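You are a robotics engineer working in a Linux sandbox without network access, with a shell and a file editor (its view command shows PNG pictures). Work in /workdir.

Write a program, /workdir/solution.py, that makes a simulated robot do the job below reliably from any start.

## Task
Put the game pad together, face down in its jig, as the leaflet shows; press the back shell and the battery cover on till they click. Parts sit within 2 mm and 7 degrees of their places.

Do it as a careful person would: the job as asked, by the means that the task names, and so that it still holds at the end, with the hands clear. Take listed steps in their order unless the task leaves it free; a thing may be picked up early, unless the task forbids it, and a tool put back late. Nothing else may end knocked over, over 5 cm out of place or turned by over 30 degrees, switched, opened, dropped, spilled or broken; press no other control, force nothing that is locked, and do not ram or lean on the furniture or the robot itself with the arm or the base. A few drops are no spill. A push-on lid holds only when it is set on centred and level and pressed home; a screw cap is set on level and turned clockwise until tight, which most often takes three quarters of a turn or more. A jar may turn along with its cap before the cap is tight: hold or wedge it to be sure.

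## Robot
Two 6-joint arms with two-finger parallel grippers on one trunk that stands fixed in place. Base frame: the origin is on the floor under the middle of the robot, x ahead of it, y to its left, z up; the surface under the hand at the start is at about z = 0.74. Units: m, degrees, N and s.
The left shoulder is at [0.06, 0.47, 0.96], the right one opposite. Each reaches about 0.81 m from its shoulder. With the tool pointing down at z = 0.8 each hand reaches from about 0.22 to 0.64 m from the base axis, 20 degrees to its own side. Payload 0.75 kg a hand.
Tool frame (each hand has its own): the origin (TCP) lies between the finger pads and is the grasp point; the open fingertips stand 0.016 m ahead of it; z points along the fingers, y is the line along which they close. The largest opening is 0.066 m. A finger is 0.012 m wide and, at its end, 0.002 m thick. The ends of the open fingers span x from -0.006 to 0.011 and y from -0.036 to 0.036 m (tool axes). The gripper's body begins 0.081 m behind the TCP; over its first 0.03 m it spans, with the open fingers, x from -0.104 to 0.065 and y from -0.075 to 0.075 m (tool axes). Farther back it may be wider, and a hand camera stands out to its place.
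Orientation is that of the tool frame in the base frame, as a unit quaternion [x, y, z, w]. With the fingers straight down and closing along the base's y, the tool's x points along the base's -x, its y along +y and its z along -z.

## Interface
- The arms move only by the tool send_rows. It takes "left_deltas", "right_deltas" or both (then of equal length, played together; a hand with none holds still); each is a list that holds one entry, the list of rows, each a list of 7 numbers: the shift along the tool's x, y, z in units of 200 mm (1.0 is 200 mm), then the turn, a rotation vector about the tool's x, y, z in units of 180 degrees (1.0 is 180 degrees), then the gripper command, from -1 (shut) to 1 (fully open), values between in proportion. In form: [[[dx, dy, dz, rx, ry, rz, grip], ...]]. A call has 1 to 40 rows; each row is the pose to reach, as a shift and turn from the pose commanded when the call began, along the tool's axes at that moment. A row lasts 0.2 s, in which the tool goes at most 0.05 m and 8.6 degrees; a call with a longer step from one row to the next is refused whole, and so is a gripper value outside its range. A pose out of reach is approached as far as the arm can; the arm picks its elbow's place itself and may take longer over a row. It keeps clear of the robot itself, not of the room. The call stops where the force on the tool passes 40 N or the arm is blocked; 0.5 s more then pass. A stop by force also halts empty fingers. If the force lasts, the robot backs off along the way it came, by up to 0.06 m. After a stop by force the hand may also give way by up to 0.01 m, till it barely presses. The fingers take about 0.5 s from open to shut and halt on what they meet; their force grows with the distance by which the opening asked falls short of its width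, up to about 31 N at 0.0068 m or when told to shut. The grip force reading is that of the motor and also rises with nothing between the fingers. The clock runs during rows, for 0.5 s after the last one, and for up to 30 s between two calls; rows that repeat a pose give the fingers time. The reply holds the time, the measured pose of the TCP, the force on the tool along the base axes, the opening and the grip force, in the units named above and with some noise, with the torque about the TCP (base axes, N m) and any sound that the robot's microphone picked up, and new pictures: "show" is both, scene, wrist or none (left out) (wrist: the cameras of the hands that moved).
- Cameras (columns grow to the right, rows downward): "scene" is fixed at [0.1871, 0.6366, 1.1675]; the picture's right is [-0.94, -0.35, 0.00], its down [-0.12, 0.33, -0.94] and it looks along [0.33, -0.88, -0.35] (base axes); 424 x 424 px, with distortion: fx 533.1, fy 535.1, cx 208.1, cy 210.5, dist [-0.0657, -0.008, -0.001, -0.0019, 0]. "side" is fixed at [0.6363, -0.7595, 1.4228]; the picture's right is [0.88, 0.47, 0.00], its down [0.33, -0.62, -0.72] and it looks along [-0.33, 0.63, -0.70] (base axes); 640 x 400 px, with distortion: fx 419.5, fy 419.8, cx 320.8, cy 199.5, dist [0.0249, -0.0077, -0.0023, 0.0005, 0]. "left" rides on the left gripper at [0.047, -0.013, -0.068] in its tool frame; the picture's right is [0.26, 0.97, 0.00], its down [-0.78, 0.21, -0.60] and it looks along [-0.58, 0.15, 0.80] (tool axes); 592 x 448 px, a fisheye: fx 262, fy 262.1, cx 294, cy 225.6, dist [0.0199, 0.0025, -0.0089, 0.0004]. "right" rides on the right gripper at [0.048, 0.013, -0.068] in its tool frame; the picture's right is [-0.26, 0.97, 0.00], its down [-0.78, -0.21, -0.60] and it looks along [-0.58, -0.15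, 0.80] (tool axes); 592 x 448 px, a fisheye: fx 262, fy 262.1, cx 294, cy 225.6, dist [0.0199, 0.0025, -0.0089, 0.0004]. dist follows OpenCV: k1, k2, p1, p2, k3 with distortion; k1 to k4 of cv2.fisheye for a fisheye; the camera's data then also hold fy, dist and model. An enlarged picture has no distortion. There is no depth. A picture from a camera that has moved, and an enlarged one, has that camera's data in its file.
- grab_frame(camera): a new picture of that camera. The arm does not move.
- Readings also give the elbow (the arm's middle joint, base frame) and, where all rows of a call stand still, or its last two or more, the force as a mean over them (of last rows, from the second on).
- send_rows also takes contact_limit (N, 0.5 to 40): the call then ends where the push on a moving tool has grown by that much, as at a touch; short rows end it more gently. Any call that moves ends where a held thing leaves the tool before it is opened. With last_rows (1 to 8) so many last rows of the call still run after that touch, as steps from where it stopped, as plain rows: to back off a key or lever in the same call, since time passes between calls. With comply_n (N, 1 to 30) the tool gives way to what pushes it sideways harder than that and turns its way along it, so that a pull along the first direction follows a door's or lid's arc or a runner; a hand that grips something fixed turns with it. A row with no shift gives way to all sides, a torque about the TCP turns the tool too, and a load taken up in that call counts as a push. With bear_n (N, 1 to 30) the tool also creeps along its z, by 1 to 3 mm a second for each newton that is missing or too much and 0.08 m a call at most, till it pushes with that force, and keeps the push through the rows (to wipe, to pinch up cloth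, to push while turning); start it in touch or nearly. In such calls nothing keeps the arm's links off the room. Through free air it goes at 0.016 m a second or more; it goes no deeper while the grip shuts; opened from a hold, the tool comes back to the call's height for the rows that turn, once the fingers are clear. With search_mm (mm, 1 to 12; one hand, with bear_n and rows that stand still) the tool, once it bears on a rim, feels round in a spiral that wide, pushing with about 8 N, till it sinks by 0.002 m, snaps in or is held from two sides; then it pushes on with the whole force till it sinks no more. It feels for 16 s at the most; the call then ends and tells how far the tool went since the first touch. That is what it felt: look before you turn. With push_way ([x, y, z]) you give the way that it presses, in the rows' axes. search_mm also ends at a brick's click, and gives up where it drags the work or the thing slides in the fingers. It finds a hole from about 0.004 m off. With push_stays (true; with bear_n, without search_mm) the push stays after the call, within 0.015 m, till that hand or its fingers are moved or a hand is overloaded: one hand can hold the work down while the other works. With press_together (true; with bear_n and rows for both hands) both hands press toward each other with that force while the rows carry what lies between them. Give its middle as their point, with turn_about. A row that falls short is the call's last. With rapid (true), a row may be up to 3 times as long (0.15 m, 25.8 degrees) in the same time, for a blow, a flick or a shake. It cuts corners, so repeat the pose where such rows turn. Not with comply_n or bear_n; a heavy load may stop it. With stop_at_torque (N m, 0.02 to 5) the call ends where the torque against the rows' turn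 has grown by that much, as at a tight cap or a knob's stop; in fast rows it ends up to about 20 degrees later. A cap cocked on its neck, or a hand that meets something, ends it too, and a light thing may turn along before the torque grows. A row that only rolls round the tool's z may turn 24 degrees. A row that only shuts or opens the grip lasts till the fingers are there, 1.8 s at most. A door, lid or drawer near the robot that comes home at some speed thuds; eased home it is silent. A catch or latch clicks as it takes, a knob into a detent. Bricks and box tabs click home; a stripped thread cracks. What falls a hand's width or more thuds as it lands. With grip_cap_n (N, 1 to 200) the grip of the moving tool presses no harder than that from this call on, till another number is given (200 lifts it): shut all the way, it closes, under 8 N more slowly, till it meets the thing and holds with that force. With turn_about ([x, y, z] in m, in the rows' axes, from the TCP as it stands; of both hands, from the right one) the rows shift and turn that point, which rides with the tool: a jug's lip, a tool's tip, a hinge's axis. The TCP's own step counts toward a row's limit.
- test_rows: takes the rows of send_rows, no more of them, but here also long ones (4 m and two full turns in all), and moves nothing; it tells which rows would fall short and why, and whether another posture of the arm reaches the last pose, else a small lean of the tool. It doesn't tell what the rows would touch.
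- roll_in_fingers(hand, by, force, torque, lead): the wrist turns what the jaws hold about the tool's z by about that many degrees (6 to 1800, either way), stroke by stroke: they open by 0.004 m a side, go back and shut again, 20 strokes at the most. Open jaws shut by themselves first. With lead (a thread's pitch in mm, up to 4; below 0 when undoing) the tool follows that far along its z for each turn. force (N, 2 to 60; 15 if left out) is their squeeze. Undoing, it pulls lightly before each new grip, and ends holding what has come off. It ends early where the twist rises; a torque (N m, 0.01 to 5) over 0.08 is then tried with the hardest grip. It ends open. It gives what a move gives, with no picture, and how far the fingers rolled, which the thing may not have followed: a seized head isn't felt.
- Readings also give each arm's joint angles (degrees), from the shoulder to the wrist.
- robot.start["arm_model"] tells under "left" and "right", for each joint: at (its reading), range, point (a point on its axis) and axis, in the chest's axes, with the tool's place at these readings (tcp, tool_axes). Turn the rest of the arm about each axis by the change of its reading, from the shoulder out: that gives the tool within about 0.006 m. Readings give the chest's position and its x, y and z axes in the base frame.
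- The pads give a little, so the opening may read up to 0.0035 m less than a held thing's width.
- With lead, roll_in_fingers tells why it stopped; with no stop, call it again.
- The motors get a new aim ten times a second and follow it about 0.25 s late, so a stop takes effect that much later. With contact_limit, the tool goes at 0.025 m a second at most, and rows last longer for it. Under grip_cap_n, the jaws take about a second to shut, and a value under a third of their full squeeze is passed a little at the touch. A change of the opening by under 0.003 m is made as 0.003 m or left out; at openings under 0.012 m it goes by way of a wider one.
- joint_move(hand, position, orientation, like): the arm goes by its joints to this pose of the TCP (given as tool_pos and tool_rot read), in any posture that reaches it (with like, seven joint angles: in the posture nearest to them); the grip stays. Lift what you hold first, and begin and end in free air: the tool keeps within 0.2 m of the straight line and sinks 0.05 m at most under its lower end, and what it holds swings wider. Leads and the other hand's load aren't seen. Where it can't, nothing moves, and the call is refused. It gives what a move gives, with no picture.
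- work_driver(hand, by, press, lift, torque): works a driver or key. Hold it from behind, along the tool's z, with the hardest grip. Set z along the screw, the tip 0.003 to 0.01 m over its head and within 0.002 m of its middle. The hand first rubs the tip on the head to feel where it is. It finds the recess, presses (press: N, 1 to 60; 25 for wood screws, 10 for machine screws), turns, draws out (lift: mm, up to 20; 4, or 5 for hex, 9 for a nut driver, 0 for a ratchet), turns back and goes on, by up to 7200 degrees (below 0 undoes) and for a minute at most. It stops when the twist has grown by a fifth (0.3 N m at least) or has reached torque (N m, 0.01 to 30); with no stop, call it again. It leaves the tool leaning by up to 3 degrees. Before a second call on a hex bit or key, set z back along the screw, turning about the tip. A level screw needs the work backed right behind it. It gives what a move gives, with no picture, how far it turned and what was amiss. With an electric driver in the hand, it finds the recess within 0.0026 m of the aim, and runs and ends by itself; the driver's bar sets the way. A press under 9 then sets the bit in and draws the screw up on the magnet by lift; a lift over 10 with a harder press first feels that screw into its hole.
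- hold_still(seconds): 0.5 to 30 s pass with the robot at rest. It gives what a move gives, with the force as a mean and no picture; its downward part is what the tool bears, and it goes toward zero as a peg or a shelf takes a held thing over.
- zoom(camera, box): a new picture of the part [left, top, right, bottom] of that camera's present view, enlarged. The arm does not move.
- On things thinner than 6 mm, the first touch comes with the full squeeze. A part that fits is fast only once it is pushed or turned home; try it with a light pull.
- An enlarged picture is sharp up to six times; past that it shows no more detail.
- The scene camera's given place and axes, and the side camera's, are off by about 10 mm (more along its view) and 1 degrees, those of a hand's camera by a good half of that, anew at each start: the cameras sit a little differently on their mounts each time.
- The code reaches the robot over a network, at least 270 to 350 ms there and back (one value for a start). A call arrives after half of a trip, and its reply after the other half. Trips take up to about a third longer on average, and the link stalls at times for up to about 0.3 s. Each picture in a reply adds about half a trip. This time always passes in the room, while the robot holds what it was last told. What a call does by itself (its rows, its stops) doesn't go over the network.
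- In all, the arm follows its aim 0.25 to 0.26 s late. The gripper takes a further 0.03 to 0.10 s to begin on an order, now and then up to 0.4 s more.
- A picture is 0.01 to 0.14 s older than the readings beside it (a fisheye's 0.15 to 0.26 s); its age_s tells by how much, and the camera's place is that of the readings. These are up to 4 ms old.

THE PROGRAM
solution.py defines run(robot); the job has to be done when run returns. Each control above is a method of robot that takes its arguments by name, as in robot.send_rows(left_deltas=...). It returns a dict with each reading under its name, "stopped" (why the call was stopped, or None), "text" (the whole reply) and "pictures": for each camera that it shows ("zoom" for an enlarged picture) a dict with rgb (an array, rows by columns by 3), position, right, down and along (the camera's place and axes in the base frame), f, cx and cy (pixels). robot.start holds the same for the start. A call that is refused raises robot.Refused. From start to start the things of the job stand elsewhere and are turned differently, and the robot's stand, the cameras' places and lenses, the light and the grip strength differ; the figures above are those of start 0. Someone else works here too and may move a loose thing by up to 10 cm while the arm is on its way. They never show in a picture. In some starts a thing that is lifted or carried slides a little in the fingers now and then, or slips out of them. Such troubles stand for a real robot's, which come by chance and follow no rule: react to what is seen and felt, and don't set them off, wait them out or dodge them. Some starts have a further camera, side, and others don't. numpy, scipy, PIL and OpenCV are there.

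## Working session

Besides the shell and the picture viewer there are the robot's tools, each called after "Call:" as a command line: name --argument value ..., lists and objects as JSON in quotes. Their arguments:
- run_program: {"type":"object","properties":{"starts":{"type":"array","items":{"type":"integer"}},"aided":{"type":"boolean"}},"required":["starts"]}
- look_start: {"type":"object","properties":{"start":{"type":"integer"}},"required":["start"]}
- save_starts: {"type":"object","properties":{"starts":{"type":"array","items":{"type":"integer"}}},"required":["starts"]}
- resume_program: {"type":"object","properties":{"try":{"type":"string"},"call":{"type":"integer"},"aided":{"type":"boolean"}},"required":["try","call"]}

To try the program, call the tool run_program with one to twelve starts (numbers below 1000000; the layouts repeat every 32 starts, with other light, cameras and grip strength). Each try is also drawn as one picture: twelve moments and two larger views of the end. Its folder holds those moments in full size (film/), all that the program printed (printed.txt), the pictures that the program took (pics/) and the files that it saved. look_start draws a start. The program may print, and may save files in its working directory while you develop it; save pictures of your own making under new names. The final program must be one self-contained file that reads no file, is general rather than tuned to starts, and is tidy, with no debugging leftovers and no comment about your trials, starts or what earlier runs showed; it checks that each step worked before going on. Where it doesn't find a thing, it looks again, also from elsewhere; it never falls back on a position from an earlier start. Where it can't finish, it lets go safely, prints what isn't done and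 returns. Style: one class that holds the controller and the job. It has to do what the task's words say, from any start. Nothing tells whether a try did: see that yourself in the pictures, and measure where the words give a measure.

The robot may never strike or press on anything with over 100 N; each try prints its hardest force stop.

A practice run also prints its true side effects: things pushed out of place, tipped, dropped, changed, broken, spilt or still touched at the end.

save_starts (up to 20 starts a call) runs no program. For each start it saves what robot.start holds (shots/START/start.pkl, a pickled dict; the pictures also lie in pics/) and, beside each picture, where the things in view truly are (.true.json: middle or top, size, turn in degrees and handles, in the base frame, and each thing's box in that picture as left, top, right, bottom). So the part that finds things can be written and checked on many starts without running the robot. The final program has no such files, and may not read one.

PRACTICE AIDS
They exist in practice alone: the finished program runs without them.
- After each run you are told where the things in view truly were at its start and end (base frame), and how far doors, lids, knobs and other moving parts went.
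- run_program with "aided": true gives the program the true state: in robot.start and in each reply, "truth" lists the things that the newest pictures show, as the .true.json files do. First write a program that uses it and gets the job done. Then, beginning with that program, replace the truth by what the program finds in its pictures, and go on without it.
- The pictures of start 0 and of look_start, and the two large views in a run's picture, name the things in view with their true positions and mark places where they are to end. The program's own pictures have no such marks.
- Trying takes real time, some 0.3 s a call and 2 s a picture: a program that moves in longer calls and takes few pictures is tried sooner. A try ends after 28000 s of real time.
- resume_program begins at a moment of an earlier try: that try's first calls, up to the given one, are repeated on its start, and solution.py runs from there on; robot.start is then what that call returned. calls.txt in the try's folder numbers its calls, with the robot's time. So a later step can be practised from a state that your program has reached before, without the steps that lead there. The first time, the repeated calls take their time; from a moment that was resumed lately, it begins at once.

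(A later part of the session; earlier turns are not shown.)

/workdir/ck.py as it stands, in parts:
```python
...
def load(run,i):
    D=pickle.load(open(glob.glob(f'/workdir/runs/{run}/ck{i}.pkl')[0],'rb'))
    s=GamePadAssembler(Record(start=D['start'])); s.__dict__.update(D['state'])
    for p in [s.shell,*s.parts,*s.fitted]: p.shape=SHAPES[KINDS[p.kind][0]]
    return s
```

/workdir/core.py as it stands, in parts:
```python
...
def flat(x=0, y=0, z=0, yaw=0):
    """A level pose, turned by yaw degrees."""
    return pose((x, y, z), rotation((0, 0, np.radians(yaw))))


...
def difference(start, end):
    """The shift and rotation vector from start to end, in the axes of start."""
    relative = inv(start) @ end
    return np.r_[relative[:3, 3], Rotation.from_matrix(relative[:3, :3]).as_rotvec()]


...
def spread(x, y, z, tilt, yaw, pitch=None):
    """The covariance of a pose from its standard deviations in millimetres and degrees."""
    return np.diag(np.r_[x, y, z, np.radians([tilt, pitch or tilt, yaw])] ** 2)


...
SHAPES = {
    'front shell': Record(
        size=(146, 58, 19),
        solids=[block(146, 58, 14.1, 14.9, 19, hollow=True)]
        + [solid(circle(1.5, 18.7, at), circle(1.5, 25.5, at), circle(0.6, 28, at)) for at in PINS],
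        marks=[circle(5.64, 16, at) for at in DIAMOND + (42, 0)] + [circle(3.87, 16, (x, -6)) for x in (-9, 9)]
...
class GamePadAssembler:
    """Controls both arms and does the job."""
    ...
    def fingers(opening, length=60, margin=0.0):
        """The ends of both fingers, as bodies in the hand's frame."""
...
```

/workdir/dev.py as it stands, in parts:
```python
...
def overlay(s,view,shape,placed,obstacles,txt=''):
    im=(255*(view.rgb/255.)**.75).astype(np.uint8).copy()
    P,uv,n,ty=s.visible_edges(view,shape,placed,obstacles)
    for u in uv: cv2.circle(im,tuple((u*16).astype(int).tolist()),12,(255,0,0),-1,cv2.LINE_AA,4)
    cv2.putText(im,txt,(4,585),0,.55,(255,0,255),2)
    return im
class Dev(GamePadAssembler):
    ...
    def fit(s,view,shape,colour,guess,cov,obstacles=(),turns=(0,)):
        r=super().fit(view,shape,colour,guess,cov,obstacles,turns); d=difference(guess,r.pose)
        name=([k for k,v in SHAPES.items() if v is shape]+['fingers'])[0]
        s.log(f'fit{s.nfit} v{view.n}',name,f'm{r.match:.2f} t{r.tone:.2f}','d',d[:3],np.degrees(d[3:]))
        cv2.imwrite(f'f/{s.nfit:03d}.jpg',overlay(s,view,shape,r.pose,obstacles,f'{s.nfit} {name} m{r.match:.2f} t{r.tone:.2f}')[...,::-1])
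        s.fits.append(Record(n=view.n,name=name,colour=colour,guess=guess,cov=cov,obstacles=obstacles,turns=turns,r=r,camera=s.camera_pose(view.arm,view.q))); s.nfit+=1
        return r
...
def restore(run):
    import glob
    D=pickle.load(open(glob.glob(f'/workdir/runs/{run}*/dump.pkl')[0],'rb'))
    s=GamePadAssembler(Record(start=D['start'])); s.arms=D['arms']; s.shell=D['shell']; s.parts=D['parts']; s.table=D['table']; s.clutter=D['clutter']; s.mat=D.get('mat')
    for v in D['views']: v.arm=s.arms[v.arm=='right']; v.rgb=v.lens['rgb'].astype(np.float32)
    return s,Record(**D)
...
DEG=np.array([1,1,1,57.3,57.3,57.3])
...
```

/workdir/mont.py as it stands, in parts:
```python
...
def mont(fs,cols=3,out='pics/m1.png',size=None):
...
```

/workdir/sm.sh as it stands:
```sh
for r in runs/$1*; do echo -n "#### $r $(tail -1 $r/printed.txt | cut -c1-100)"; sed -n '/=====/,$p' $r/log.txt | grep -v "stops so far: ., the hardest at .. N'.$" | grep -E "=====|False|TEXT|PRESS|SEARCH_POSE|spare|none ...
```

```bash
cd /workdir && sh sm.sh 030 | sed -E 's/< *[0-9.]+ SEARCH_POSE True[^>]*>/o/g'; grep -v "  mv" runs/030_start39/log.txt | head -60; ls runs/030_start39/pics | head -50
```

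```text
#### runs/030_start14 done 933.7 |dire ps. |star p. |oran p. |oran ps. |crea ops.pt.pt. |crea op. |rubb ps. |rubb ps. |boar p. |back p.*P. |batt psss. |cove Rpss.*P. |end 
#### runs/030_start3 done 1331.0 |dire Rps. |star ps. |oran p. |oran Rp. |crea op. |crea ps. |rubb Rpp. |rubb Rpps. |boar Rpp. |back p.*P. |batt ps. |cove ps.P.P.P. <1031.8 TEXT ['stopped in row 16 (right hand): the force on the tool pa>P. <1048.9 TEXT ['stopped in row 15 (right hand): the force on the tool pa>P. <1064.6 TEXT ['stopped in row 15 (right hand): the force on the tool pa>Pps.P.P.P. <1178.9 TEXT ['stopped in row 15 (right hand): the force on the tool pa>P. <1194.8 TEXT ['stopped in row 16 (right hand): the force on the tool pa>P. <1210.5 TEXT ['stopped in row 15 (right hand): the force on the tool pa>Pps.P.P.P.*P. |end 
#### runs/030_start33 done 903.7 |dire p. |star p. |oran p. |oran p. |crea p. |crea ops. |rubb Rpp. |rubb Rpp. |boar Rpps. |back p.P.*P. |batt ps. |cove ps.*P. |end 
#### runs/030_start34 done 969.3 |dire ops. |star Rp. |oran p. |oran ps. |crea ops.pt.pt.pt.pt. |crea < 503.6 SEARCH_POSE False [388.9 31.8 745.2 y-105.5 t80.3] 0.25 -63> < 503.6 EXAMINE False [394.8 30.9 740.1 y-45.0 t0.0]> ops. |rubb p. |rubb Rpps. |boar p. |back p.*P. |batt ps. |cove ps.*P. |end 
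#### runs/030_start37 done 812.6 |dire p. |star p. |oran p. |oran p. |crea ops. |crea ps. |rubb p. |rubb Rpp. |boar Rps. |back p.*P. |batt ps. |cove ps.*P. |end 
#### runs/030_start38 done 838.6 |dire ps. |star p. |oran ps. |oran ps. |crea ops. |crea op. |rubb p. |rubb p. |boar p. |back p.*P. |batt ps. |cove ps.*P. |end 
#### runs/030_start39 FAILED the left camera does not get a clear view of the front shell 109.9
#### runs/030_start4 done 991.5 |dire p. |star ps. |oran ps. |oran ps. |crea op. |crea ops. |rubb ps. |rubb R < 622.1 SEARCH_POSE False [310.0 61.0 739.5 y44.5 t0.5] 0.23 -272> < 622.1 EXAMINE False [310.0 60.0 739.6 y-45.0 t0.0]>pp. |boar p. |back p.*P. |batt pss.pt. |cove R ops.*P. |end 
#### runs/030_start40 done 992.6 |dire p. |star p. |oran p. |oran p. |crea op.pt. |crea ops. |rubb ps. |rubb Rpp. |boar Rps. |back p.P.*P. |batt psss < 842.8 BEST_SEAT None> < 842.8 INSERT False>p. |cove ps.*P. |end 
#### runs/030_start41 done 907.5 |dire p. |star ps. |oran ps. |oran ps. |crea ops.pt. |crea ops. |rubb p. |rubb Rpp. |boar p. |back p.*P. |batt Rps. |cove ps.*P. |end 
#### runs/030_start42 done 828.5 |dire ps. |star p. |oran < 237.1 SEARCH_POSE False [342.0 -299.8 745.0 y139.7 t80.1] 0.5 -1> < 237.1 EXAMINE False [338.7 -303.7 740.0 y-45.0 t0.0]>p. |oran ps. |crea ps.pt. |crea op. |rubb p. |rubb Rpps. |boar p. |back p.*P. |batt ps. |cove ps.*P. |end 
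#### runs/030_start43 done 1027.3 |dire p. |star ps. |oran p. |oran ps. |crea ops.pt. |crea ops. |rubb p. |rubb p. |boar Rp. |back p.P.*P. |batt ps.pt.pt.pt.pt.pt.pt opss. |cove p.*P. |end 
  46.3 SET_GRIP 30 -> 29.9 0.0
  46.3 fit0 v8 fingers m0.88 t0.32 d [-3.77  1.77 14.49] [-0.46  0.44 -1.2 ]
  48.1 SET_GRIP 66.0 -> 66.0 0.0
  51.9 fit1 v10 front shell m0.59 t0.24 d [0.02 0.18 0.35] [   0.41    0.69 -179.75]
  57.2 fit2 v12 front shell m0.63 t0.62 d [ 2.32 -2.17 -4.51] [ 1.4  -1.74  1.4 ]
  61.8 fit3 v14 front shell m0.60 t0.69 d [ 1.12 -3.25 -2.9 ] [  1.32  -1.15 178.86]
  68.9 fit4 v16 front shell m0.38 t0.30 d [-0.93 -0.17  0.48] [  0.51  -0.66 179.94]
  73.2 fit5 v18 front shell m0.57 t0.55 d [ 2.4  -1.99 -9.69] [   1.42    2.54 -179.78]
  78.6 fit6 v20 front shell m0.58 t0.45 d [0.15 1.1  0.29] [   1.45    4.72 -179.63]
  83.2 fit7 v22 front shell m0.62 t0.26 d [-0.54 -0.32 -0.26] [  -0.83    0.41 -179.72]
  88.6 fit8 v24 front shell m0.60 t0.86 d [ 4.7  -2.83 -4.47] [ 3.48 -2.54  1.96]
  93.3 fit9 v26 front shell m0.58 t0.84 d [ 4.89 -2.03 -2.48] [ 1.22 -0.86  0.69]
 100.2 fit10 v28 front shell m0.40 t0.29 d [-0.84 -1.29  0.79] [  0.5   -0.27 179.61]
 104.5 fit11 v30 front shell m0.56 t0.55 d [ 3.27 -2.36 -8.96] [ 0.73 -0.49 -0.06]
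 109.9 fit12 v32 front shell m0.61 t0.66 d [ 4.03 -1.78 -7.27] [   0.95    1.23 -179.7 ]
000_left.json
000_left.png
000_right.json
000_right.png
000_scene.json
000_scene.png
000_side.json
000_side.png
008_left.json
008_left.png
010_left.json
010_left.png
013_left.json
013_left.png
015_left.json
015_left.png
018_right.json
018_right.png
020_right.json
020_right.png
023_right.json
023_right.png
025_right.json
025_right.png
029_zoom.json
029_zoom.png
033_left.json
033_left.png
034_zoom.json
034_zoom.png
037_left.json
037_left.png
038_zoom.json
038_zoom.png
040_left.json
040_left.png
041_zoom.json
041_zoom.png
045_left.json
045_left.png
046_zoom.json
046_zoom.png
048_left.json
048_left.png
049_zoom.json
049_zoom.png
052_left.json
052_left.png
053_zoom.json
053_zoom.png
```

```bash
cd /workdir && cat mont.py; python -c "
from mont import mont
r='runs/030_start39/'
mont([r+'pics/008_left.png',r+'pics/010_left.png',r+'pics/033_left.png',r+'f/001.jpg',r+'f/002.jpg',r+'f/008.jpg'],3,500)"
```

```text
import sys,glob
from PIL import Image, ImageDraw
def mont(fs,cols=3,out='pics/m1.png',size=None):
    ims=[Image.open(f).convert('RGB') if isinstance(f,str) else Image.fromarray(f) for f in fs]
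    if size: ims=[i.resize((size,int(i.height*size/i.width)),Image.LANCZOS) for i in ims]
    w=max(i.width for i in ims);h=max(i.height for i in ims)
    W=Image.new('RGB',(w*min(cols,len(ims)),h*((len(ims)+cols-1)//cols)))
    for i,im in enumerate(ims):
        if isinstance(fs[i],str): ImageDraw.Draw(im).text((3,3),fs[i].split('/')[-1][:-4],fill=(255,0,255))
        W.paste(im,((i%cols)*w,(i//cols)*h))
    W.save(out)
if __name__=='__main__':
    run,cols,size=sys.argv[1],int(sys.argv[2]),int(sys.argv[3])
    fs=[]
    for n in sys.argv[4:]:
        a,_,b=n.partition('-')
        for k in range(int(a),int(b or a)+1): fs+=sorted(glob.glob(f'runs/{run}*/pics/{k:03d}_*.png'))
    mont(fs,cols,size=size or None)Traceback (most recent call last):
    format = EXTENSION[ext]
             ~~~~~~~~~^^^^^
KeyError: ''

The above exception was the direct cause of the following exception:

Traceback (most recent call last):
  File "<string>", line 4, in <module>
    mont([r+'pics/008_left.png',r+'pics/010_left.png',r+'pics/033_left.png',r+'f/001.jpg',r+'f/002.jpg',r+'f/008.jpg'],3,500)
    ~~~~^^^^^^^^^^^^^^^^^^^^^^^^^^^^^^^^^^^^^^^^^^^^^^^^^^^^^^^^^^^^^^^^^^^^^^^^^^^^^^^^^^^^^^^^^^^^^^^^^^^^^^^^^^^^^^^^^^^^^
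  File "/workdir/mont.py", line 11, in mont
    W.save(out)
    ~~~~~~^^^^^
ValueError: unknown file extension: 
```

View /workdir/pics/m1.png

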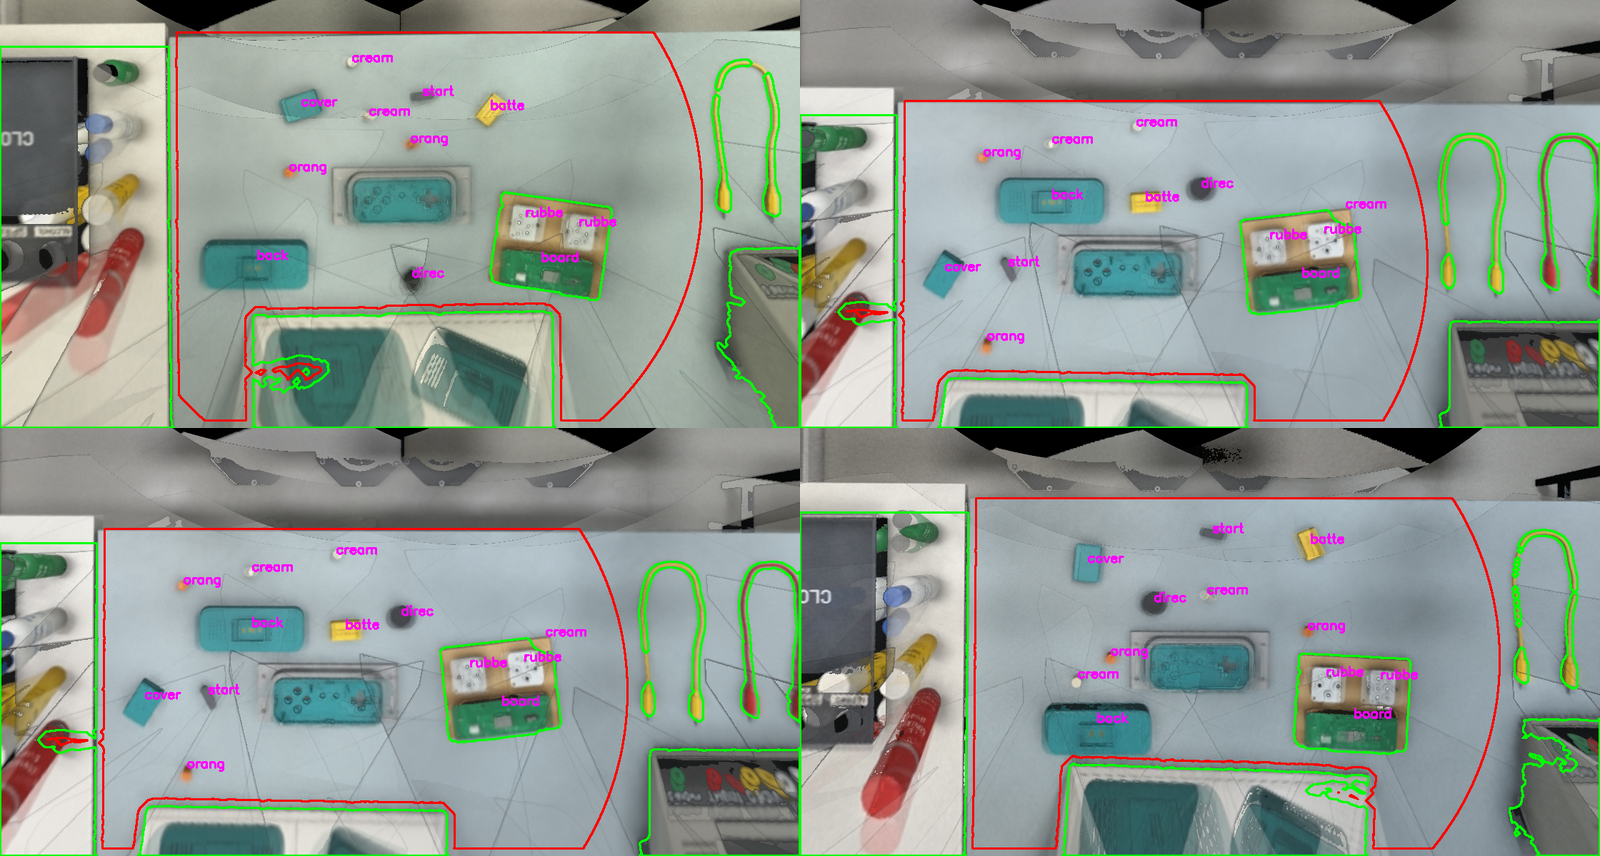

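```bash
cd /workdir && python -c "
from mont import mont
r='runs/030_start39/'
mont([r+'pics/008_left.png',r+'pics/010_left.png',r+'pics/033_left.png',r+'f/001.jpg',r+'f/002.jpg',r+'f/008.jpg'],3,size=500)"
```

```text
(no output)
```

View /workdir/pics/m1.png

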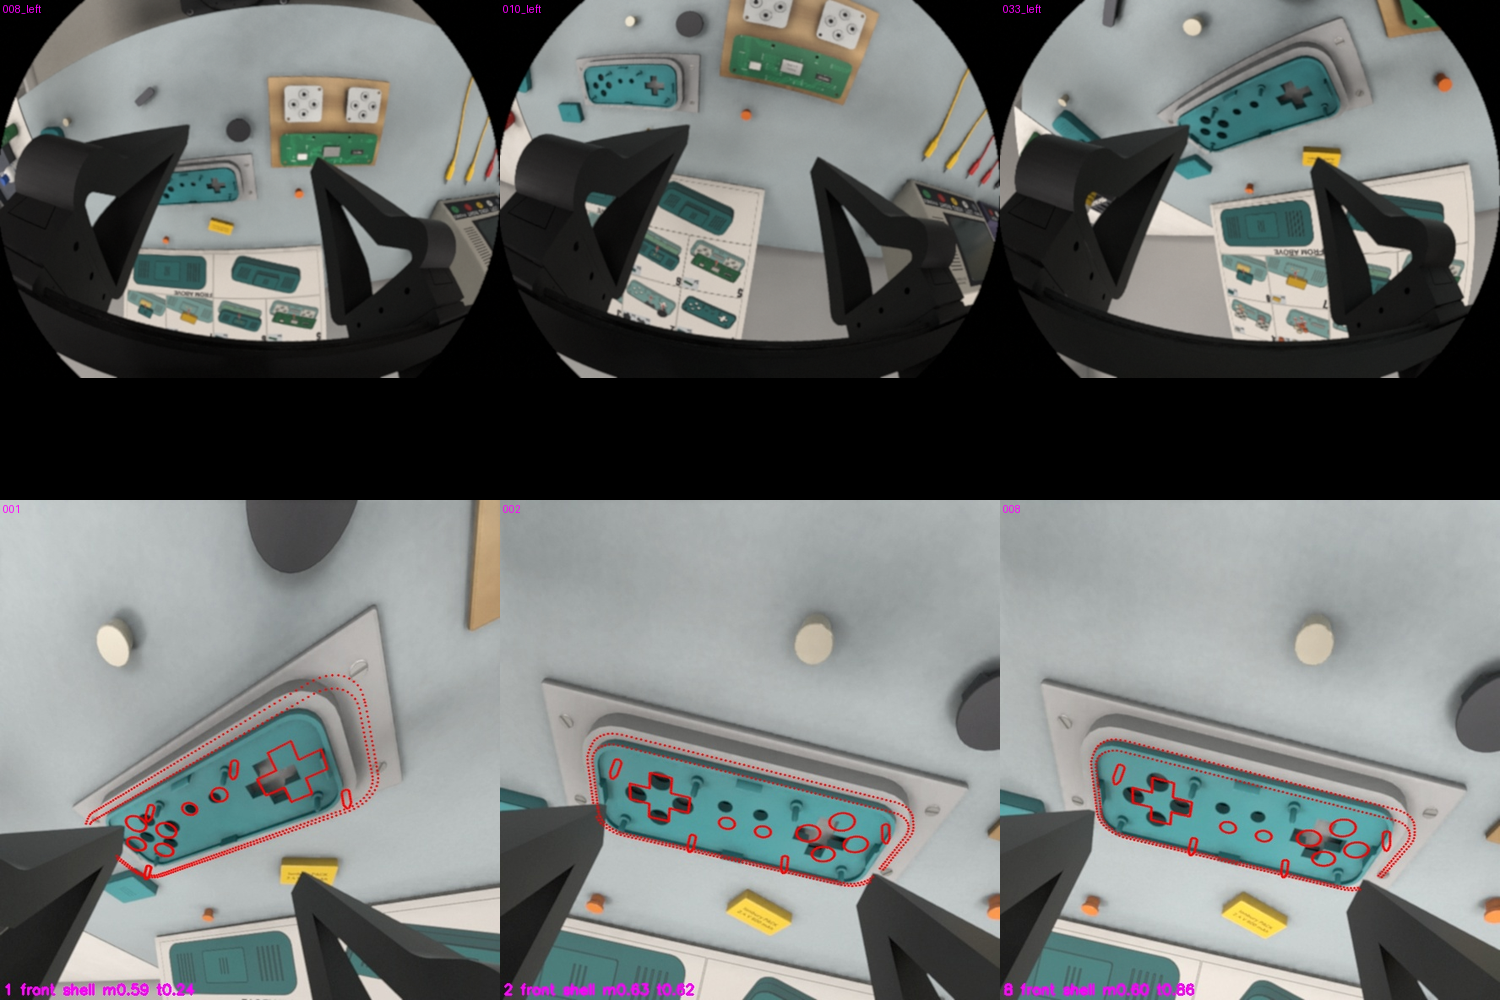

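```bash
cd /workdir && cat reg.py; cat > t12.py <<'E'
from dev import *
s,D=restore('030_start39')
for i in [1,2,3,4,5,6]:
    f=D.fits[i]; v=D.views[f.n]
    orig=GamePadAssembler.refine
    def ref(self,view,shape,start,guess,cov,stages,obs):
        r=orig(self,view,shape,start,guess,cov,stages,obs)
        d=difference(guess,r.pose)
        print('   ',len(stages),round(r.match,2),round(r.support),d[:3],np.degrees(d[3:]))
        return r
    GamePadAssembler.refine=ref
    print(i)
    s.fit(v,SHAPES['front shell'],'teal',f.guess,f.cov,f.obstacles,f.turns)
    s.fit(v,SHAPES['front shell'],'teal',f.guess@flat(yaw=180),f.cov,f.obstacles)
    GamePadAssembler.refine=orig
E
python t12.py
```

```text
"""re-run stored fits of one shape with the present model: reg.py shape runs..."""
from dev import *
import glob
from multiprocessing import Pool
def cases(run,name,minm=0.74):
    s,D=restore(run); out=[]; seen=set()
    for i,f in enumerate(D.fits):
        if f.name==name and f.n not in seen and f.r.match>minm and f.r.tone>0.4:
            seen.add(f.n); out.append((i,f))
    return s,D,out
1
    13 0.53 49 [ 2.92  1.32 -4.6 ] [ 1.04 -1.1  -0.89]
    9 0.55 76 [-1.8   1.1  -1.85] [2.63 0.39 0.75]
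    4 0.59 150 [0.16 0.11 0.14] [ 0.42 -0.17  0.08]
    5 0.59 160 [-0.02 -0.18  0.35] [-0.44  0.26  0.24]
    13 0.59 154 [ 1.25 -3.43 -2.39] [0.6  1.43 0.06]
    9 0.59 159 [ 1.93 -0.03 -3.23] [-2.02 -1.69  0.26]
    4 0.59 162 [-0.01 -0.13  0.27] [-0.41  0.25  0.28]
2
    13 0.59 151 [-3.39 -2.73 -4.28] [ 3.34 -1.04  0.62]
    9 0.63 229 [ 2.32 -2.17 -4.51] [ 1.4  -1.74  1.4 ]
    4 0.53 58 [ 0.16  0.7  -0.62] [ 0.88 -0.11 -0.01]
    5 0.63 225 [-2.59  3.29 -5.37] [-0.92  1.75  1.33]
    13 0.56 108 [-4.69  1.46 -3.19] [-3.84  0.84  0.08]
    9 0.66 289 [-0.51  5.8  -7.26] [-2.57  1.98  1.39]
    4 0.53 56 [ 0.2  -0.66 -0.45] [-0.72  0.42  0.39]
3
    13 0.56 101 [ 0.12 -0.27 -0.64] [1.6  0.08 0.38]
    9 0.57 132 [ 1.06 -2.07 -2.38] [ 0.51  0.7  -0.87]
    4 0.54 66 [-0.01  0.54 -0.08] [ 1.12  0.2  -0.33]
    5 0.6 185 [-1.12  3.25 -2.9 ] [-0.74 -0.84 -1.13]
    13 0.56 106 [-5.48  1.31 -1.43] [-1.42  0.19  0.56]
    9 0.57 116 [ 1.54  3.02 -2.73] [-1.04 -0.21 -0.25]
    4 0.56 100 [-0.03 -0.85  0.11] [-1.26  0.14  0.27]
4
    13 0.36 -240 [ 1.4  -5.06 -2.01] [0.23 0.73 2.1 ]
    9 0.34 -283 [-0.86 -0.99 -0.18] [-0.86  0.9  -0.92]
    4 0.37 -230 [-0.8  -0.44  0.48] [-0.31  0.02 -0.28]
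    5 0.38 -223 [0.93 0.17 0.48] [-0.42 -0.32 -0.05]
    13 0.35 -260 [-0.84 -2.53  3.33] [-0.58 -0.16  0.08]
    9 0.38 -207 [ 1.12 -0.02  0.04] [-0.13 -1.04  0.54]
    4 0.38 -215 [ 0.63 -0.06  0.24] [-0.54 -0.35  0.22]
5
    13 0.53 52 [ 3.01 -2.3  -9.23] [ 0.82 -0.54  0.14]
    9 0.52 28 [ 1.8  -0.08  1.77] [ 0.6  -1.11  0.31]
    4 0.5 -2 [ 1.27 -0.05  1.23] [ 0.06 -0.89  0.12]
    5 0.57 121 [-2.4   1.99 -9.69] [-1.62  0.91  0.2 ]
    13 0.53 58 [-2.84 -2.9  -7.57] [-0.02  1.47 -0.43]
    9 0.55 85 [ 2.39  1.1  -2.56] [-0.45 -2.72 -0.35]
    4 0.5 1 [-0.93 -0.14  1.18] [-0.51  0.4   0.06]
6
    13 0.54 70 [ 4.18 -1.66 -8.36] [ 1.4  -0.04 -0.52]
    9 0.5 2 [-0.03  1.3  -2.91] [ 2.27  1.12 -1.15]
    4 0.54 73 [0.18 1.07 0.38] [ 2.84 -0.27  0.06]
    5 0.58 150 [-0.15 -1.1   0.29] [-3.01  0.93  0.31]
    13 0.52 34 [-3.62  3.67 -8.49] [-1.31  1.1   1.7 ]
    9 0.53 46 [ 2.58 -0.43 -4.59] [-2.45  0.25 -0.37]
    4 0.58 141 [-0.07 -1.13  0.42] [-2.84  0.68  0.24]
```

```bash
cd /workdir && cat > t12.py <<'E'
from dev import *
s,D=restore('030_start39')
for i in [1,2,3,4,5,6]:
    f=D.fits[i]; v=D.views[f.n]
    for sp in (spread(7,7,8,3,4),spread(12,12,15,3,4),spread(20,20,25,3,4)):
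      for yaw in (0,180):
        r=s.fit(v,SHAPES['front shell'],'teal',f.guess@flat(yaw=yaw),sp,f.obstacles,f.turns)
        d=difference(f.guess,r.pose)
        print(i,yaw,round(r.match,2),round(r.support),d[:3],np.degrees(d[3:]))
E
python t12.py; grep -h "fingers" runs/0{28,30}*/log.txt | cut -c1-90 | head -50
```

```text
1 0 0.59 160 [0.02 0.18 0.35] [   0.41    0.69 -179.75]
1 180 0.6 170 [-0.02 -0.22 -0.14] [ 0.09 -0.13  0.19]
1 0 0.64 245 [ -2.47  -8.23 -14.25] [   2.41    7.43 -179.13]
1 180 0.66 283 [ -2.92  -9.18 -15.49] [ 4.07 -1.3   0.56]
1 0 0.64 254 [ -2.95 -10.34 -16.83] [ 3.11 -0.53  0.06]
1 180 0.91 729 [-13.51 -15.03 -23.12] [   5.88    0.34 -178.13]
2 0 0.63 229 [ 2.32 -2.17 -4.51] [ 1.4  -1.74  1.4 ]
2 180 0.66 289 [ 0.51 -5.8  -7.26] [   3.08    4.01 -178.53]
2 0 0.91 739 [  1.31 -14.47 -15.09] [   5.6    -0.58 -176.95]
2 180 0.92 753 [  1.28 -14.42 -15.03] [   5.55   -0.56 -176.99]
2 0 0.91 742 [  1.3  -14.48 -15.09] [   5.59   -0.62 -176.97]
2 180 0.92 748 [  1.31 -14.5  -15.1 ] [   5.64   -0.64 -176.94]
3 0 0.6 185 [ 1.12 -3.25 -2.9 ] [  1.32  -1.15 178.86]
3 180 0.57 116 [-1.54 -3.02 -2.73] [  0.32  -1.64 179.74]
3 0 0.64 246 [-4.22 -5.43 -4.36] [   0.82    1.23 -179.07]
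3 180 0.68 318 [ -3.77 -11.43  -8.45] [   0.32   -0.66 -179.58]
3 0 0.61 197 [ 1.18 -4.09 -3.44] [  1.05  -1.25 179.29]
3 180 0.68 317 [ -3.89 -13.66  -9.95] [   1.5    -1.06 -178.39]
4 0 0.38 -223 [-0.93 -0.17  0.48] [  0.51  -0.66 179.94]
4 180 0.38 -207 [-1.12  0.02  0.04] [  -1.63    0.2  -179.46]
4 0 0.4 -170 [  5.83 -15.49  -0.05] [-0.7  -0.95  0.51]
4 180 0.49 -22 [ -3.24 -14.1   -8.79] [-0.5   0.23 -0.92]
4 0 0.93 766 [ 20.   -14.02 -18.93] [ 0.42  2.03 -7.28]
4 180 0.94 780 [ 19.96 -14.04 -18.92] [ 0.4   2.04 -7.28]
5 0 0.57 121 [ 2.4  -1.99 -9.69] [   1.42    2.54 -179.78]
5 180 0.55 85 [-2.39 -1.1  -2.56] [  4.27  -0.71 179.6 ]
5 0 0.53 60 [ 1.96 -0.12  1.97] [ 0.53 -1.16  0.33]
5 180 0.56 111 [-2.56 -1.07 -2.52] [  4.62  -0.42 179.5 ]
5 0 0.54 65 [ 2.21 -0.05  2.19] [   1.1     0.29 -179.93]
5 180 0.63 233 [-18.68   0.53 -25.12] [ -0.87  -2.4  179.8 ]
6 0 0.58 150 [0.15 1.1  0.29] [   1.45    4.72 -179.63]
6 180 0.58 141 [0.07 1.13 0.42] [   1.06    4.45 -179.7 ]
6 0 0.61 201 [  1.67  -4.01 -12.75] [   0.67    8.56 -179.67]
6 180 0.58 149 [0.08 1.11 0.41] [   0.98    4.42 -179.72]
6 0 0.97 854 [ -7.16 -11.02 -25.9 ] [   5.51    0.09 -178.62]
6 180 0.97 854 [ -7.15 -11.01 -25.89] [   5.51    0.11 -178.62]
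  47.5 fit0 v8 fingers m0.99 t0.78 d [ 5.43  5.66 -8.82] [-0.15 -0.1   0.28]
  91.4 fit7 v16 fingers m1.00 t0.27 d [-10.63   0.2   -0.53] [ 0.43  0.25 -0.07]
  48.0 fit0 v8 fingers m0.97 t0.21 d [ 8.52  0.54 -8.03] [-0.06  0.16 -0.11]
  92.2 fit7 v16 fingers m0.99 t0.31 d [-1.39  0.17  1.62] [ 0.65  0.65 -0.13]
  46.2 fit0 v8 fingers m1.00 t0.23 d [-0.35 -2.84 -3.48] [-0.15  0.14  0.21]
 100.0 fit9 v20 fingers m1.00 t0.25 d [-0.07 -0.31  9.9 ] [-0.81  0.1  -0.24]
  45.8 fit0 v8 fingers m0.99 t0.25 d [ 1.3  -0.7  -6.56] [-0.23  0.09  0.08]
 102.6 fit10 v22 fingers m1.00 t0.60 d [-0.02  0.54 -7.97] [-0.06  0.25 -0.51]
  47.8 fit0 v8 fingers m1.00 t0.41 d [-5.4   0.95  5.36] [-0.28 -0.59 -0.05]
  95.7 fit8 v18 fingers m1.00 t0.60 d [6.41 2.32 2.54] [-0.68 -0.1  -0.3 ]
  48.6 fit0 v8 fingers m1.00 t0.23 d [ 5.12 -0.29  0.48] [ 0.16 -0.64  0.  ]
  93.9 fit7 v16 fingers m1.00 t0.59 d [1.72 0.02 3.82] [ 0.26 -0.46 -0.48]
  47.7 fit0 v8 fingers m1.00 t0.26 d [  9.88   4.45 -10.76] [-0.48  0.43  0.29]
  96.4 fit8 v17 fingers m0.98 t0.47 d [-3.72  0.68 -0.89] [ 0.48 -0.21 -0.  ]
  46.1 fit0 v8 fingers m1.00 t0.29 d [-0.48 -1.03 -3.66] [0.11 0.15 0.62]
  94.6 fit8 v18 fingers m1.00 t0.41 d [-5.44  5.39  1.14] [-0.23 -0.56 -0.72]
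  47.3 fit0 v8 fingers m1.00 t0.22 d [ 3.86 -3.72 -2.12] [-0.08 -0.    0.04]
  92.0 fit7 v16 fingers m1.00 t0.29 d [1.23 2.69 0.19] [-0.69 -0.02 -0.56]
  46.4 fit0 v8 fingers m1.00 t0.27 d [ 3.02 -4.87 -3.02] [ 0.26 -0.23  0.25]
  89.1 fit7 v16 fingers m1.00 t0.38 d [-2.56  3.53  6.36] [-0.14 -0.33 -0.52]
  46.0 fit0 v8 fingers m1.00 t0.21 d [ 7.19 -1.48 -1.29] [-0.29 -0.08  0.34]
  94.8 fit8 v18 fingers m1.00 t0.51 d [4.05 5.75 0.18] [-0.41  0.21  0.15]
  47.3 fit0 v8 fingers m0.97 t0.30 d [  7.1   -7.87 -15.08] [0.22 0.37 0.65]
  95.9 fit8 v18 fingers m0.99 t0.19 d [ 4.47  1.93 -5.42] [-0.25 -0.13 -0.06]
  47.3 fit0 v8 fingers m0.99 t0.76 d [ 5.44  5.67 -8.82] [-0.15 -0.08  0.29]
  92.0 fit7 v16 fingers m1.00 t0.27 d [-10.62   0.2   -0.53] [ 0.4   0.27 -0.1 ]
  47.9 fit0 v8 fingers m0.97 t0.21 d [ 8.52  0.54 -8.01] [-0.07  0.15 -0.13]
  91.3 fit7 v16 fingers m1.00 t0.31 d [-1.39  0.17  1.62] [ 0.66  0.65 -0.13]
  46.0 fit0 v8 fingers m1.00 t0.23 d [-0.35 -2.84 -3.49] [-0.15  0.12  0.21]
  99.3 fit9 v20 fingers m1.00 t0.25 d [-0.08 -0.3   9.9 ] [-0.8   0.1  -0.23]
  46.1 fit0 v8 fingers m0.99 t0.24 d [ 1.3  -0.7  -6.57] [-0.24  0.08  0.06]
 102.4 fit10 v22 fingers m1.00 t0.60 d [-0.01  0.54 -7.98] [-0.05  0.26 -0.49]
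  47.4 fit0 v8 fingers m1.00 t0.27 d [-3.34 -2.32 11.87] [0.09 0.24 0.28]
  92.6 fit7 v16 fingers m0.99 t0.50 d [-1.65 -2.36  6.84] [ 0.56  0.7  -0.01]
  48.6 fit0 v8 fingers m1.00 t0.31 d [-2.43  0.3  -2.39] [ 0.74 -0.13  0.16]
 121.2 fit12 v26 fingers m1.00 t0.29 d [ 0.78  3.33 -0.9 ] [ 0.05  0.06 -0.42]
  46.3 fit0 v8 fingers m0.88 t0.32 d [-3.77  1.77 14.49] [-0.46  0.44 -1.2 ]
  47.7 fit0 v8 fingers m1.00 t0.42 d [-5.39  0.95  5.31] [-0.29 -0.61 -0.04]
  95.6 fit8 v18 fingers m1.00 t0.61 d [6.4  2.31 2.57] [-0.68 -0.1  -0.29]
  48.2 fit0 v8 fingers m1.00 t0.20 d [ 4.79 -0.16 -8.27] [-0.39  0.08  0.33]
  90.8 fit7 v16 fingers m1.00 t0.22 d [1.05 0.37 1.  ] [-0.13  0.    0.  ]
  49.0 fit0 v8 fingers m1.00 t0.23 d [ 5.12 -0.29  0.5 ] [ 0.17 -0.64  0.  ]
  93.2 fit7 v16 fingers m1.00 t0.59 d [1.74 0.02 3.77] [ 0.24 -0.47 -0.5 ]
  47.8 fit0 v8 fingers m1.00 t0.26 d [  9.88   4.45 -10.77] [-0.48  0.43  0.31]
  92.8 fit7 v16 fingers m1.00 t0.43 d [-3.71  0.68 -0.9 ] [ 0.53 -0.21  0.04]
  46.1 fit0 v8 fingers m1.00 t0.28 d [-0.49 -1.03 -3.67] [0.13 0.12 0.65]
  89.6 fit7 v16 fingers m1.00 t0.40 d [-5.45  5.39  1.16] [-0.22 -0.56 -0.71]
```

```bash
cd /workdir && cat > t12.py <<'E'
from dev import *
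from mont import mont
s,D=restore('030_start39')
f=D.fits[0]; v=D.views[f.n]
shape=Record(size=(30,30,1),solids=s.fingers(v.opening,length=45),marks=[],creases=[])
ims=[overlay(s,v,shape,f.r.pose,())]
for dz in (0,8,16,-8):
  for sp in (spread(5,5,5,.7,.7),spread(10,10,10,.8,.8)):
    r=s.fit(v,shape,'dark',f.guess@flat(z=dz),sp)
    d=difference(f.guess,r.pose)
    print(dz,round(r.match,2),round(r.support),d[:3],np.degrees(d[3:]))
ims.append(overlay(s,v,shape,r.pose,()))
mont(ims,2)
E
python t12.py
```

```text
0 0.88 156 [-3.77  1.77 14.49] [-0.46  0.44 -1.2 ]
0 0.99 236 [-5.84  3.46 20.7 ] [-0.08  0.42  0.11]
8 1.0 237 [-5.85  3.46 20.71] [-0.07  0.4   0.11]
8 0.99 236 [-5.86  3.46 20.73] [-0.08  0.4   0.09]
16 0.99 235 [-5.85  3.46 20.71] [-0.08  0.41  0.1 ]
16 0.99 237 [-5.86  3.46 20.73] [-0.08  0.4   0.1 ]
-8 0.81 94 [ 2.13  3.41 -1.  ] [0.99 0.48 3.41]
-8 1.0 236 [-5.86  3.46 20.76] [-0.09  0.42  0.08]
```

View /workdir/pics/m1.png

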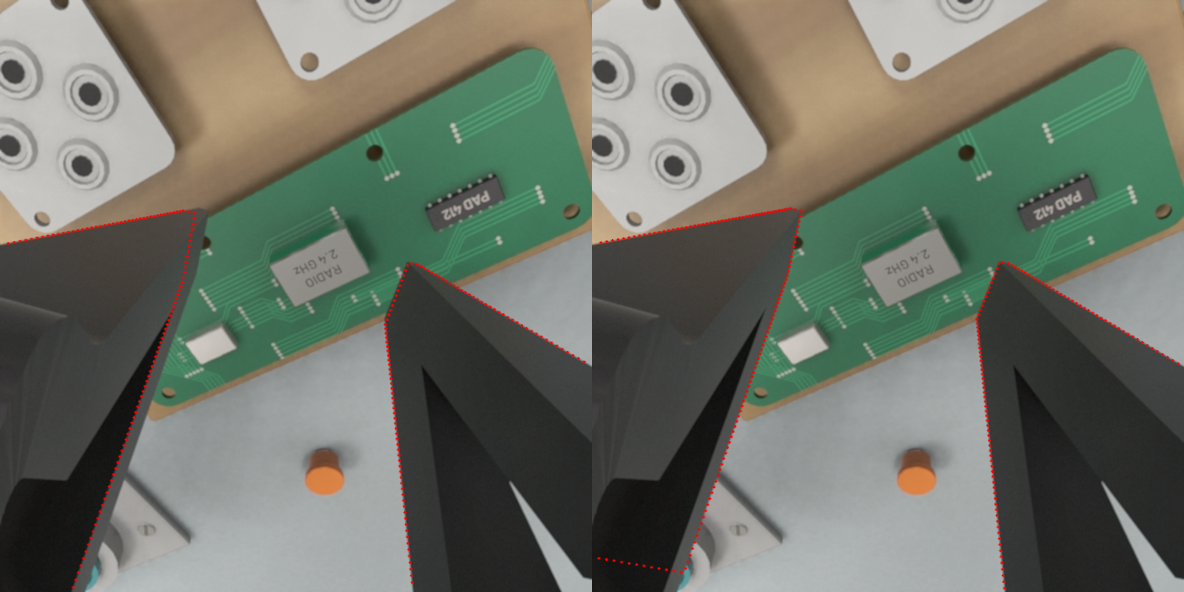

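```bash
cd /workdir && cat > t13.py <<'E'
from dev import *
import glob
rows=[]
for r in sorted(glob.glob('runs/030*')):
    if '39' in r[-3:]: continue
    D=pickle.load(open(r+'/ck0.pkl','rb'))
    for a in D['state']['arms']:
        e=difference(a.mount,flat(3,0,16)@inv(a.tips))
        print(r[-7:],a.name[0],'fing',e*DEG,'cal',a.errors[6:]*DEG,'j',np.degrees(a.errors[:6]))
        rows.append((a.errors[6:]-e)*DEG)
print(np.mean(rows,0),np.std(rows,0))
E
python t13.py
```

```text
start14 l fing [-6.91 -2.02  9.39  0.11  0.07 -0.31] cal [-5.79 -3.08  9.68  0.2  -0.13  0.  ] j [-0.51 -0.17 -0.11  1.51 -0.74 -0.78]
start14 r fing [-3.47 -8.8  -5.68 -0.16  0.31  0.35] cal [-3.85 -9.25 -5.57  0.02  0.48  0.33] j [-0.39 -0.37  0.09  1.15 -1.18 -2.79]
_start3 l fing [-2.47  1.52 11.21 -0.13 -0.16  0.04] cal [-1.97  1.35 11.2  -0.16 -0.07 -0.02] j [-0.14 -0.11  0.2  -0.52  0.58 -0.11]
_start3 r fing [-1.61 -0.87 -2.16 -0.46  0.57  0.58] cal [-1.59 -1.08 -2.17 -0.46  0.65  0.54] j [-0.35 -0.28  0.22  1.77 -0.62  1.64]
start33 l fing [ 2.91 -1.89  3.02 -0.07 -0.01 -0.27] cal [ 3.06 -2.53  3.24 -0.17 -0.15 -0.16] j [-0.15  0.22 -0.31  0.72  1.59  0.16]
start33 r fing [ 1.69  5.22 -8.1  -0.3  -0.74 -0.26] cal [ 1.17  4.72 -7.98 -0.15 -0.64 -0.39] j [-1.42 -0.3   0.38  3.01  1.85  2.44]
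start34 l fing [ 0.64 -2.79  6.13 -0.02 -0.17 -0.2 ] cal [ 1.58 -3.14  6.36  0.11 -0.32 -0.32] j [-1.75 -0.12  0.28  2.17  2.24  1.97]
start34 r fing [-0.15 -5.07  6.44 -0.27 -0.28  0.41] cal [-0.92 -5.57  5.67 -0.34  0.1   0.13] j [-0.85 -0.26  0.1   4.09 -1.25  1.57]
start37 l fing [  2.84   4.5  -11.17  -0.26   0.18  -0.21] cal [  2.75   3.25 -10.59  -0.16   0.16   0.15] j [ 1.    0.11 -0.4  -3.66  0.94 -2.68]
start37 r fing [ 0.75  1.38 -6.95 -0.53  0.57  0.44] cal [ 1.66  0.63 -6.43 -0.55  0.38  0.21] j [ 1.75 -0.29  0.62 -3.09 -2.71 -1.21]
start38 l fing [-0.87 -3.49  0.46 -0.07  0.69  0.32] cal [ 0.08 -3.96  0.41  0.03  0.56  0.35] j [-1.34 -0.63  0.64  5.34 -1.56  1.61]
start38 r fing [-2.79  0.66  1.66 -0.05 -0.2   0.38] cal [-3.13  0.27  0.9  -0.04  0.06  0.16] j [-0.54 -0.23  0.46 -0.58  0.94  2.55]
_start4 l fing [ 0.7  -0.02 -7.38  0.66 -0.12 -0.04] cal [-0.08 -1.05 -7.55  0.65  0.29  0.21] j [ 0.48  0.36 -0.04 -4.02  1.27  0.27]
_start4 r fing [ 0.62  6.85  1.97 -0.08 -0.72 -0.17] cal [ 0.41  5.4   1.5  -0.36 -0.61 -0.41] j [ 0.56 -0.05  0.05  0.98 -2.6   0.86]
start40 l fing [-0.79 -1.16  9.42  0.02 -0.12 -0.5 ] cal [ 0.15 -1.43  8.85  0.   -0.29 -0.29] j [ 0.81  0.51 -0.81 -1.66  0.09  2.66]
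start40 r fing [ 0.09  1.43 -0.15 -0.03 -0.1  -0.08] cal [-0.58  0.82 -0.4  -0.06  0.02  0.05] j [-1.31 -0.02 -0.34  2.58  1.65  0.98]
start41 l fing [-1.51  5.25  2.77  0.57  0.26  0.19] cal [-2.33  3.66  3.03  0.53  0.61  0.45] j [ 1.3   0.46 -0.47 -4.26 -1.61  0.65]
start41 r fing [ 0.63  4.49 -1.87  0.52 -0.21  0.47] cal [ 1.19  3.32 -2.13  0.29 -0.07 -0.07] j [ 0.69  0.28 -0.28 -1.15 -1.86 -0.01]
start42 l fing [-6.31  0.   13.57 -0.29 -0.27 -0.59] cal [-5.99 -1.2  13.94 -0.21 -0.42 -0.17] j [-0.6  -0.29  0.49 -0.2   0.2  -1.92]
start42 r fing [-2.31 -2.72 -1.25  0.34  0.39  0.25] cal [-2.41 -3.48 -1.48  0.29  0.39  0.25] j [ 0.11 -0.14  0.14  1.33 -2.32 -2.29]
start43 l fing [ 0.46 -2.6   2.79 -0.15  0.47 -0.46] cal [ 1.13 -3.7   3.21 -0.1   0.05 -0.04] j [-0.69 -0.08 -0.45  0.65  2.45  2.03]
start43 r fing [-5.45 -1.64 -3.2   0.48 -0.71  0.36] cal [-6.65 -1.1  -3.94  0.44 -0.12 -0.04] j [ 0.47  0.14 -0.29 -0.17 -0.65 -1.44]
[ 0.05 -0.7  -0.05 -0.    0.06  0.01] [0.68 0.48 0.4  0.11 0.24 0.26]
```

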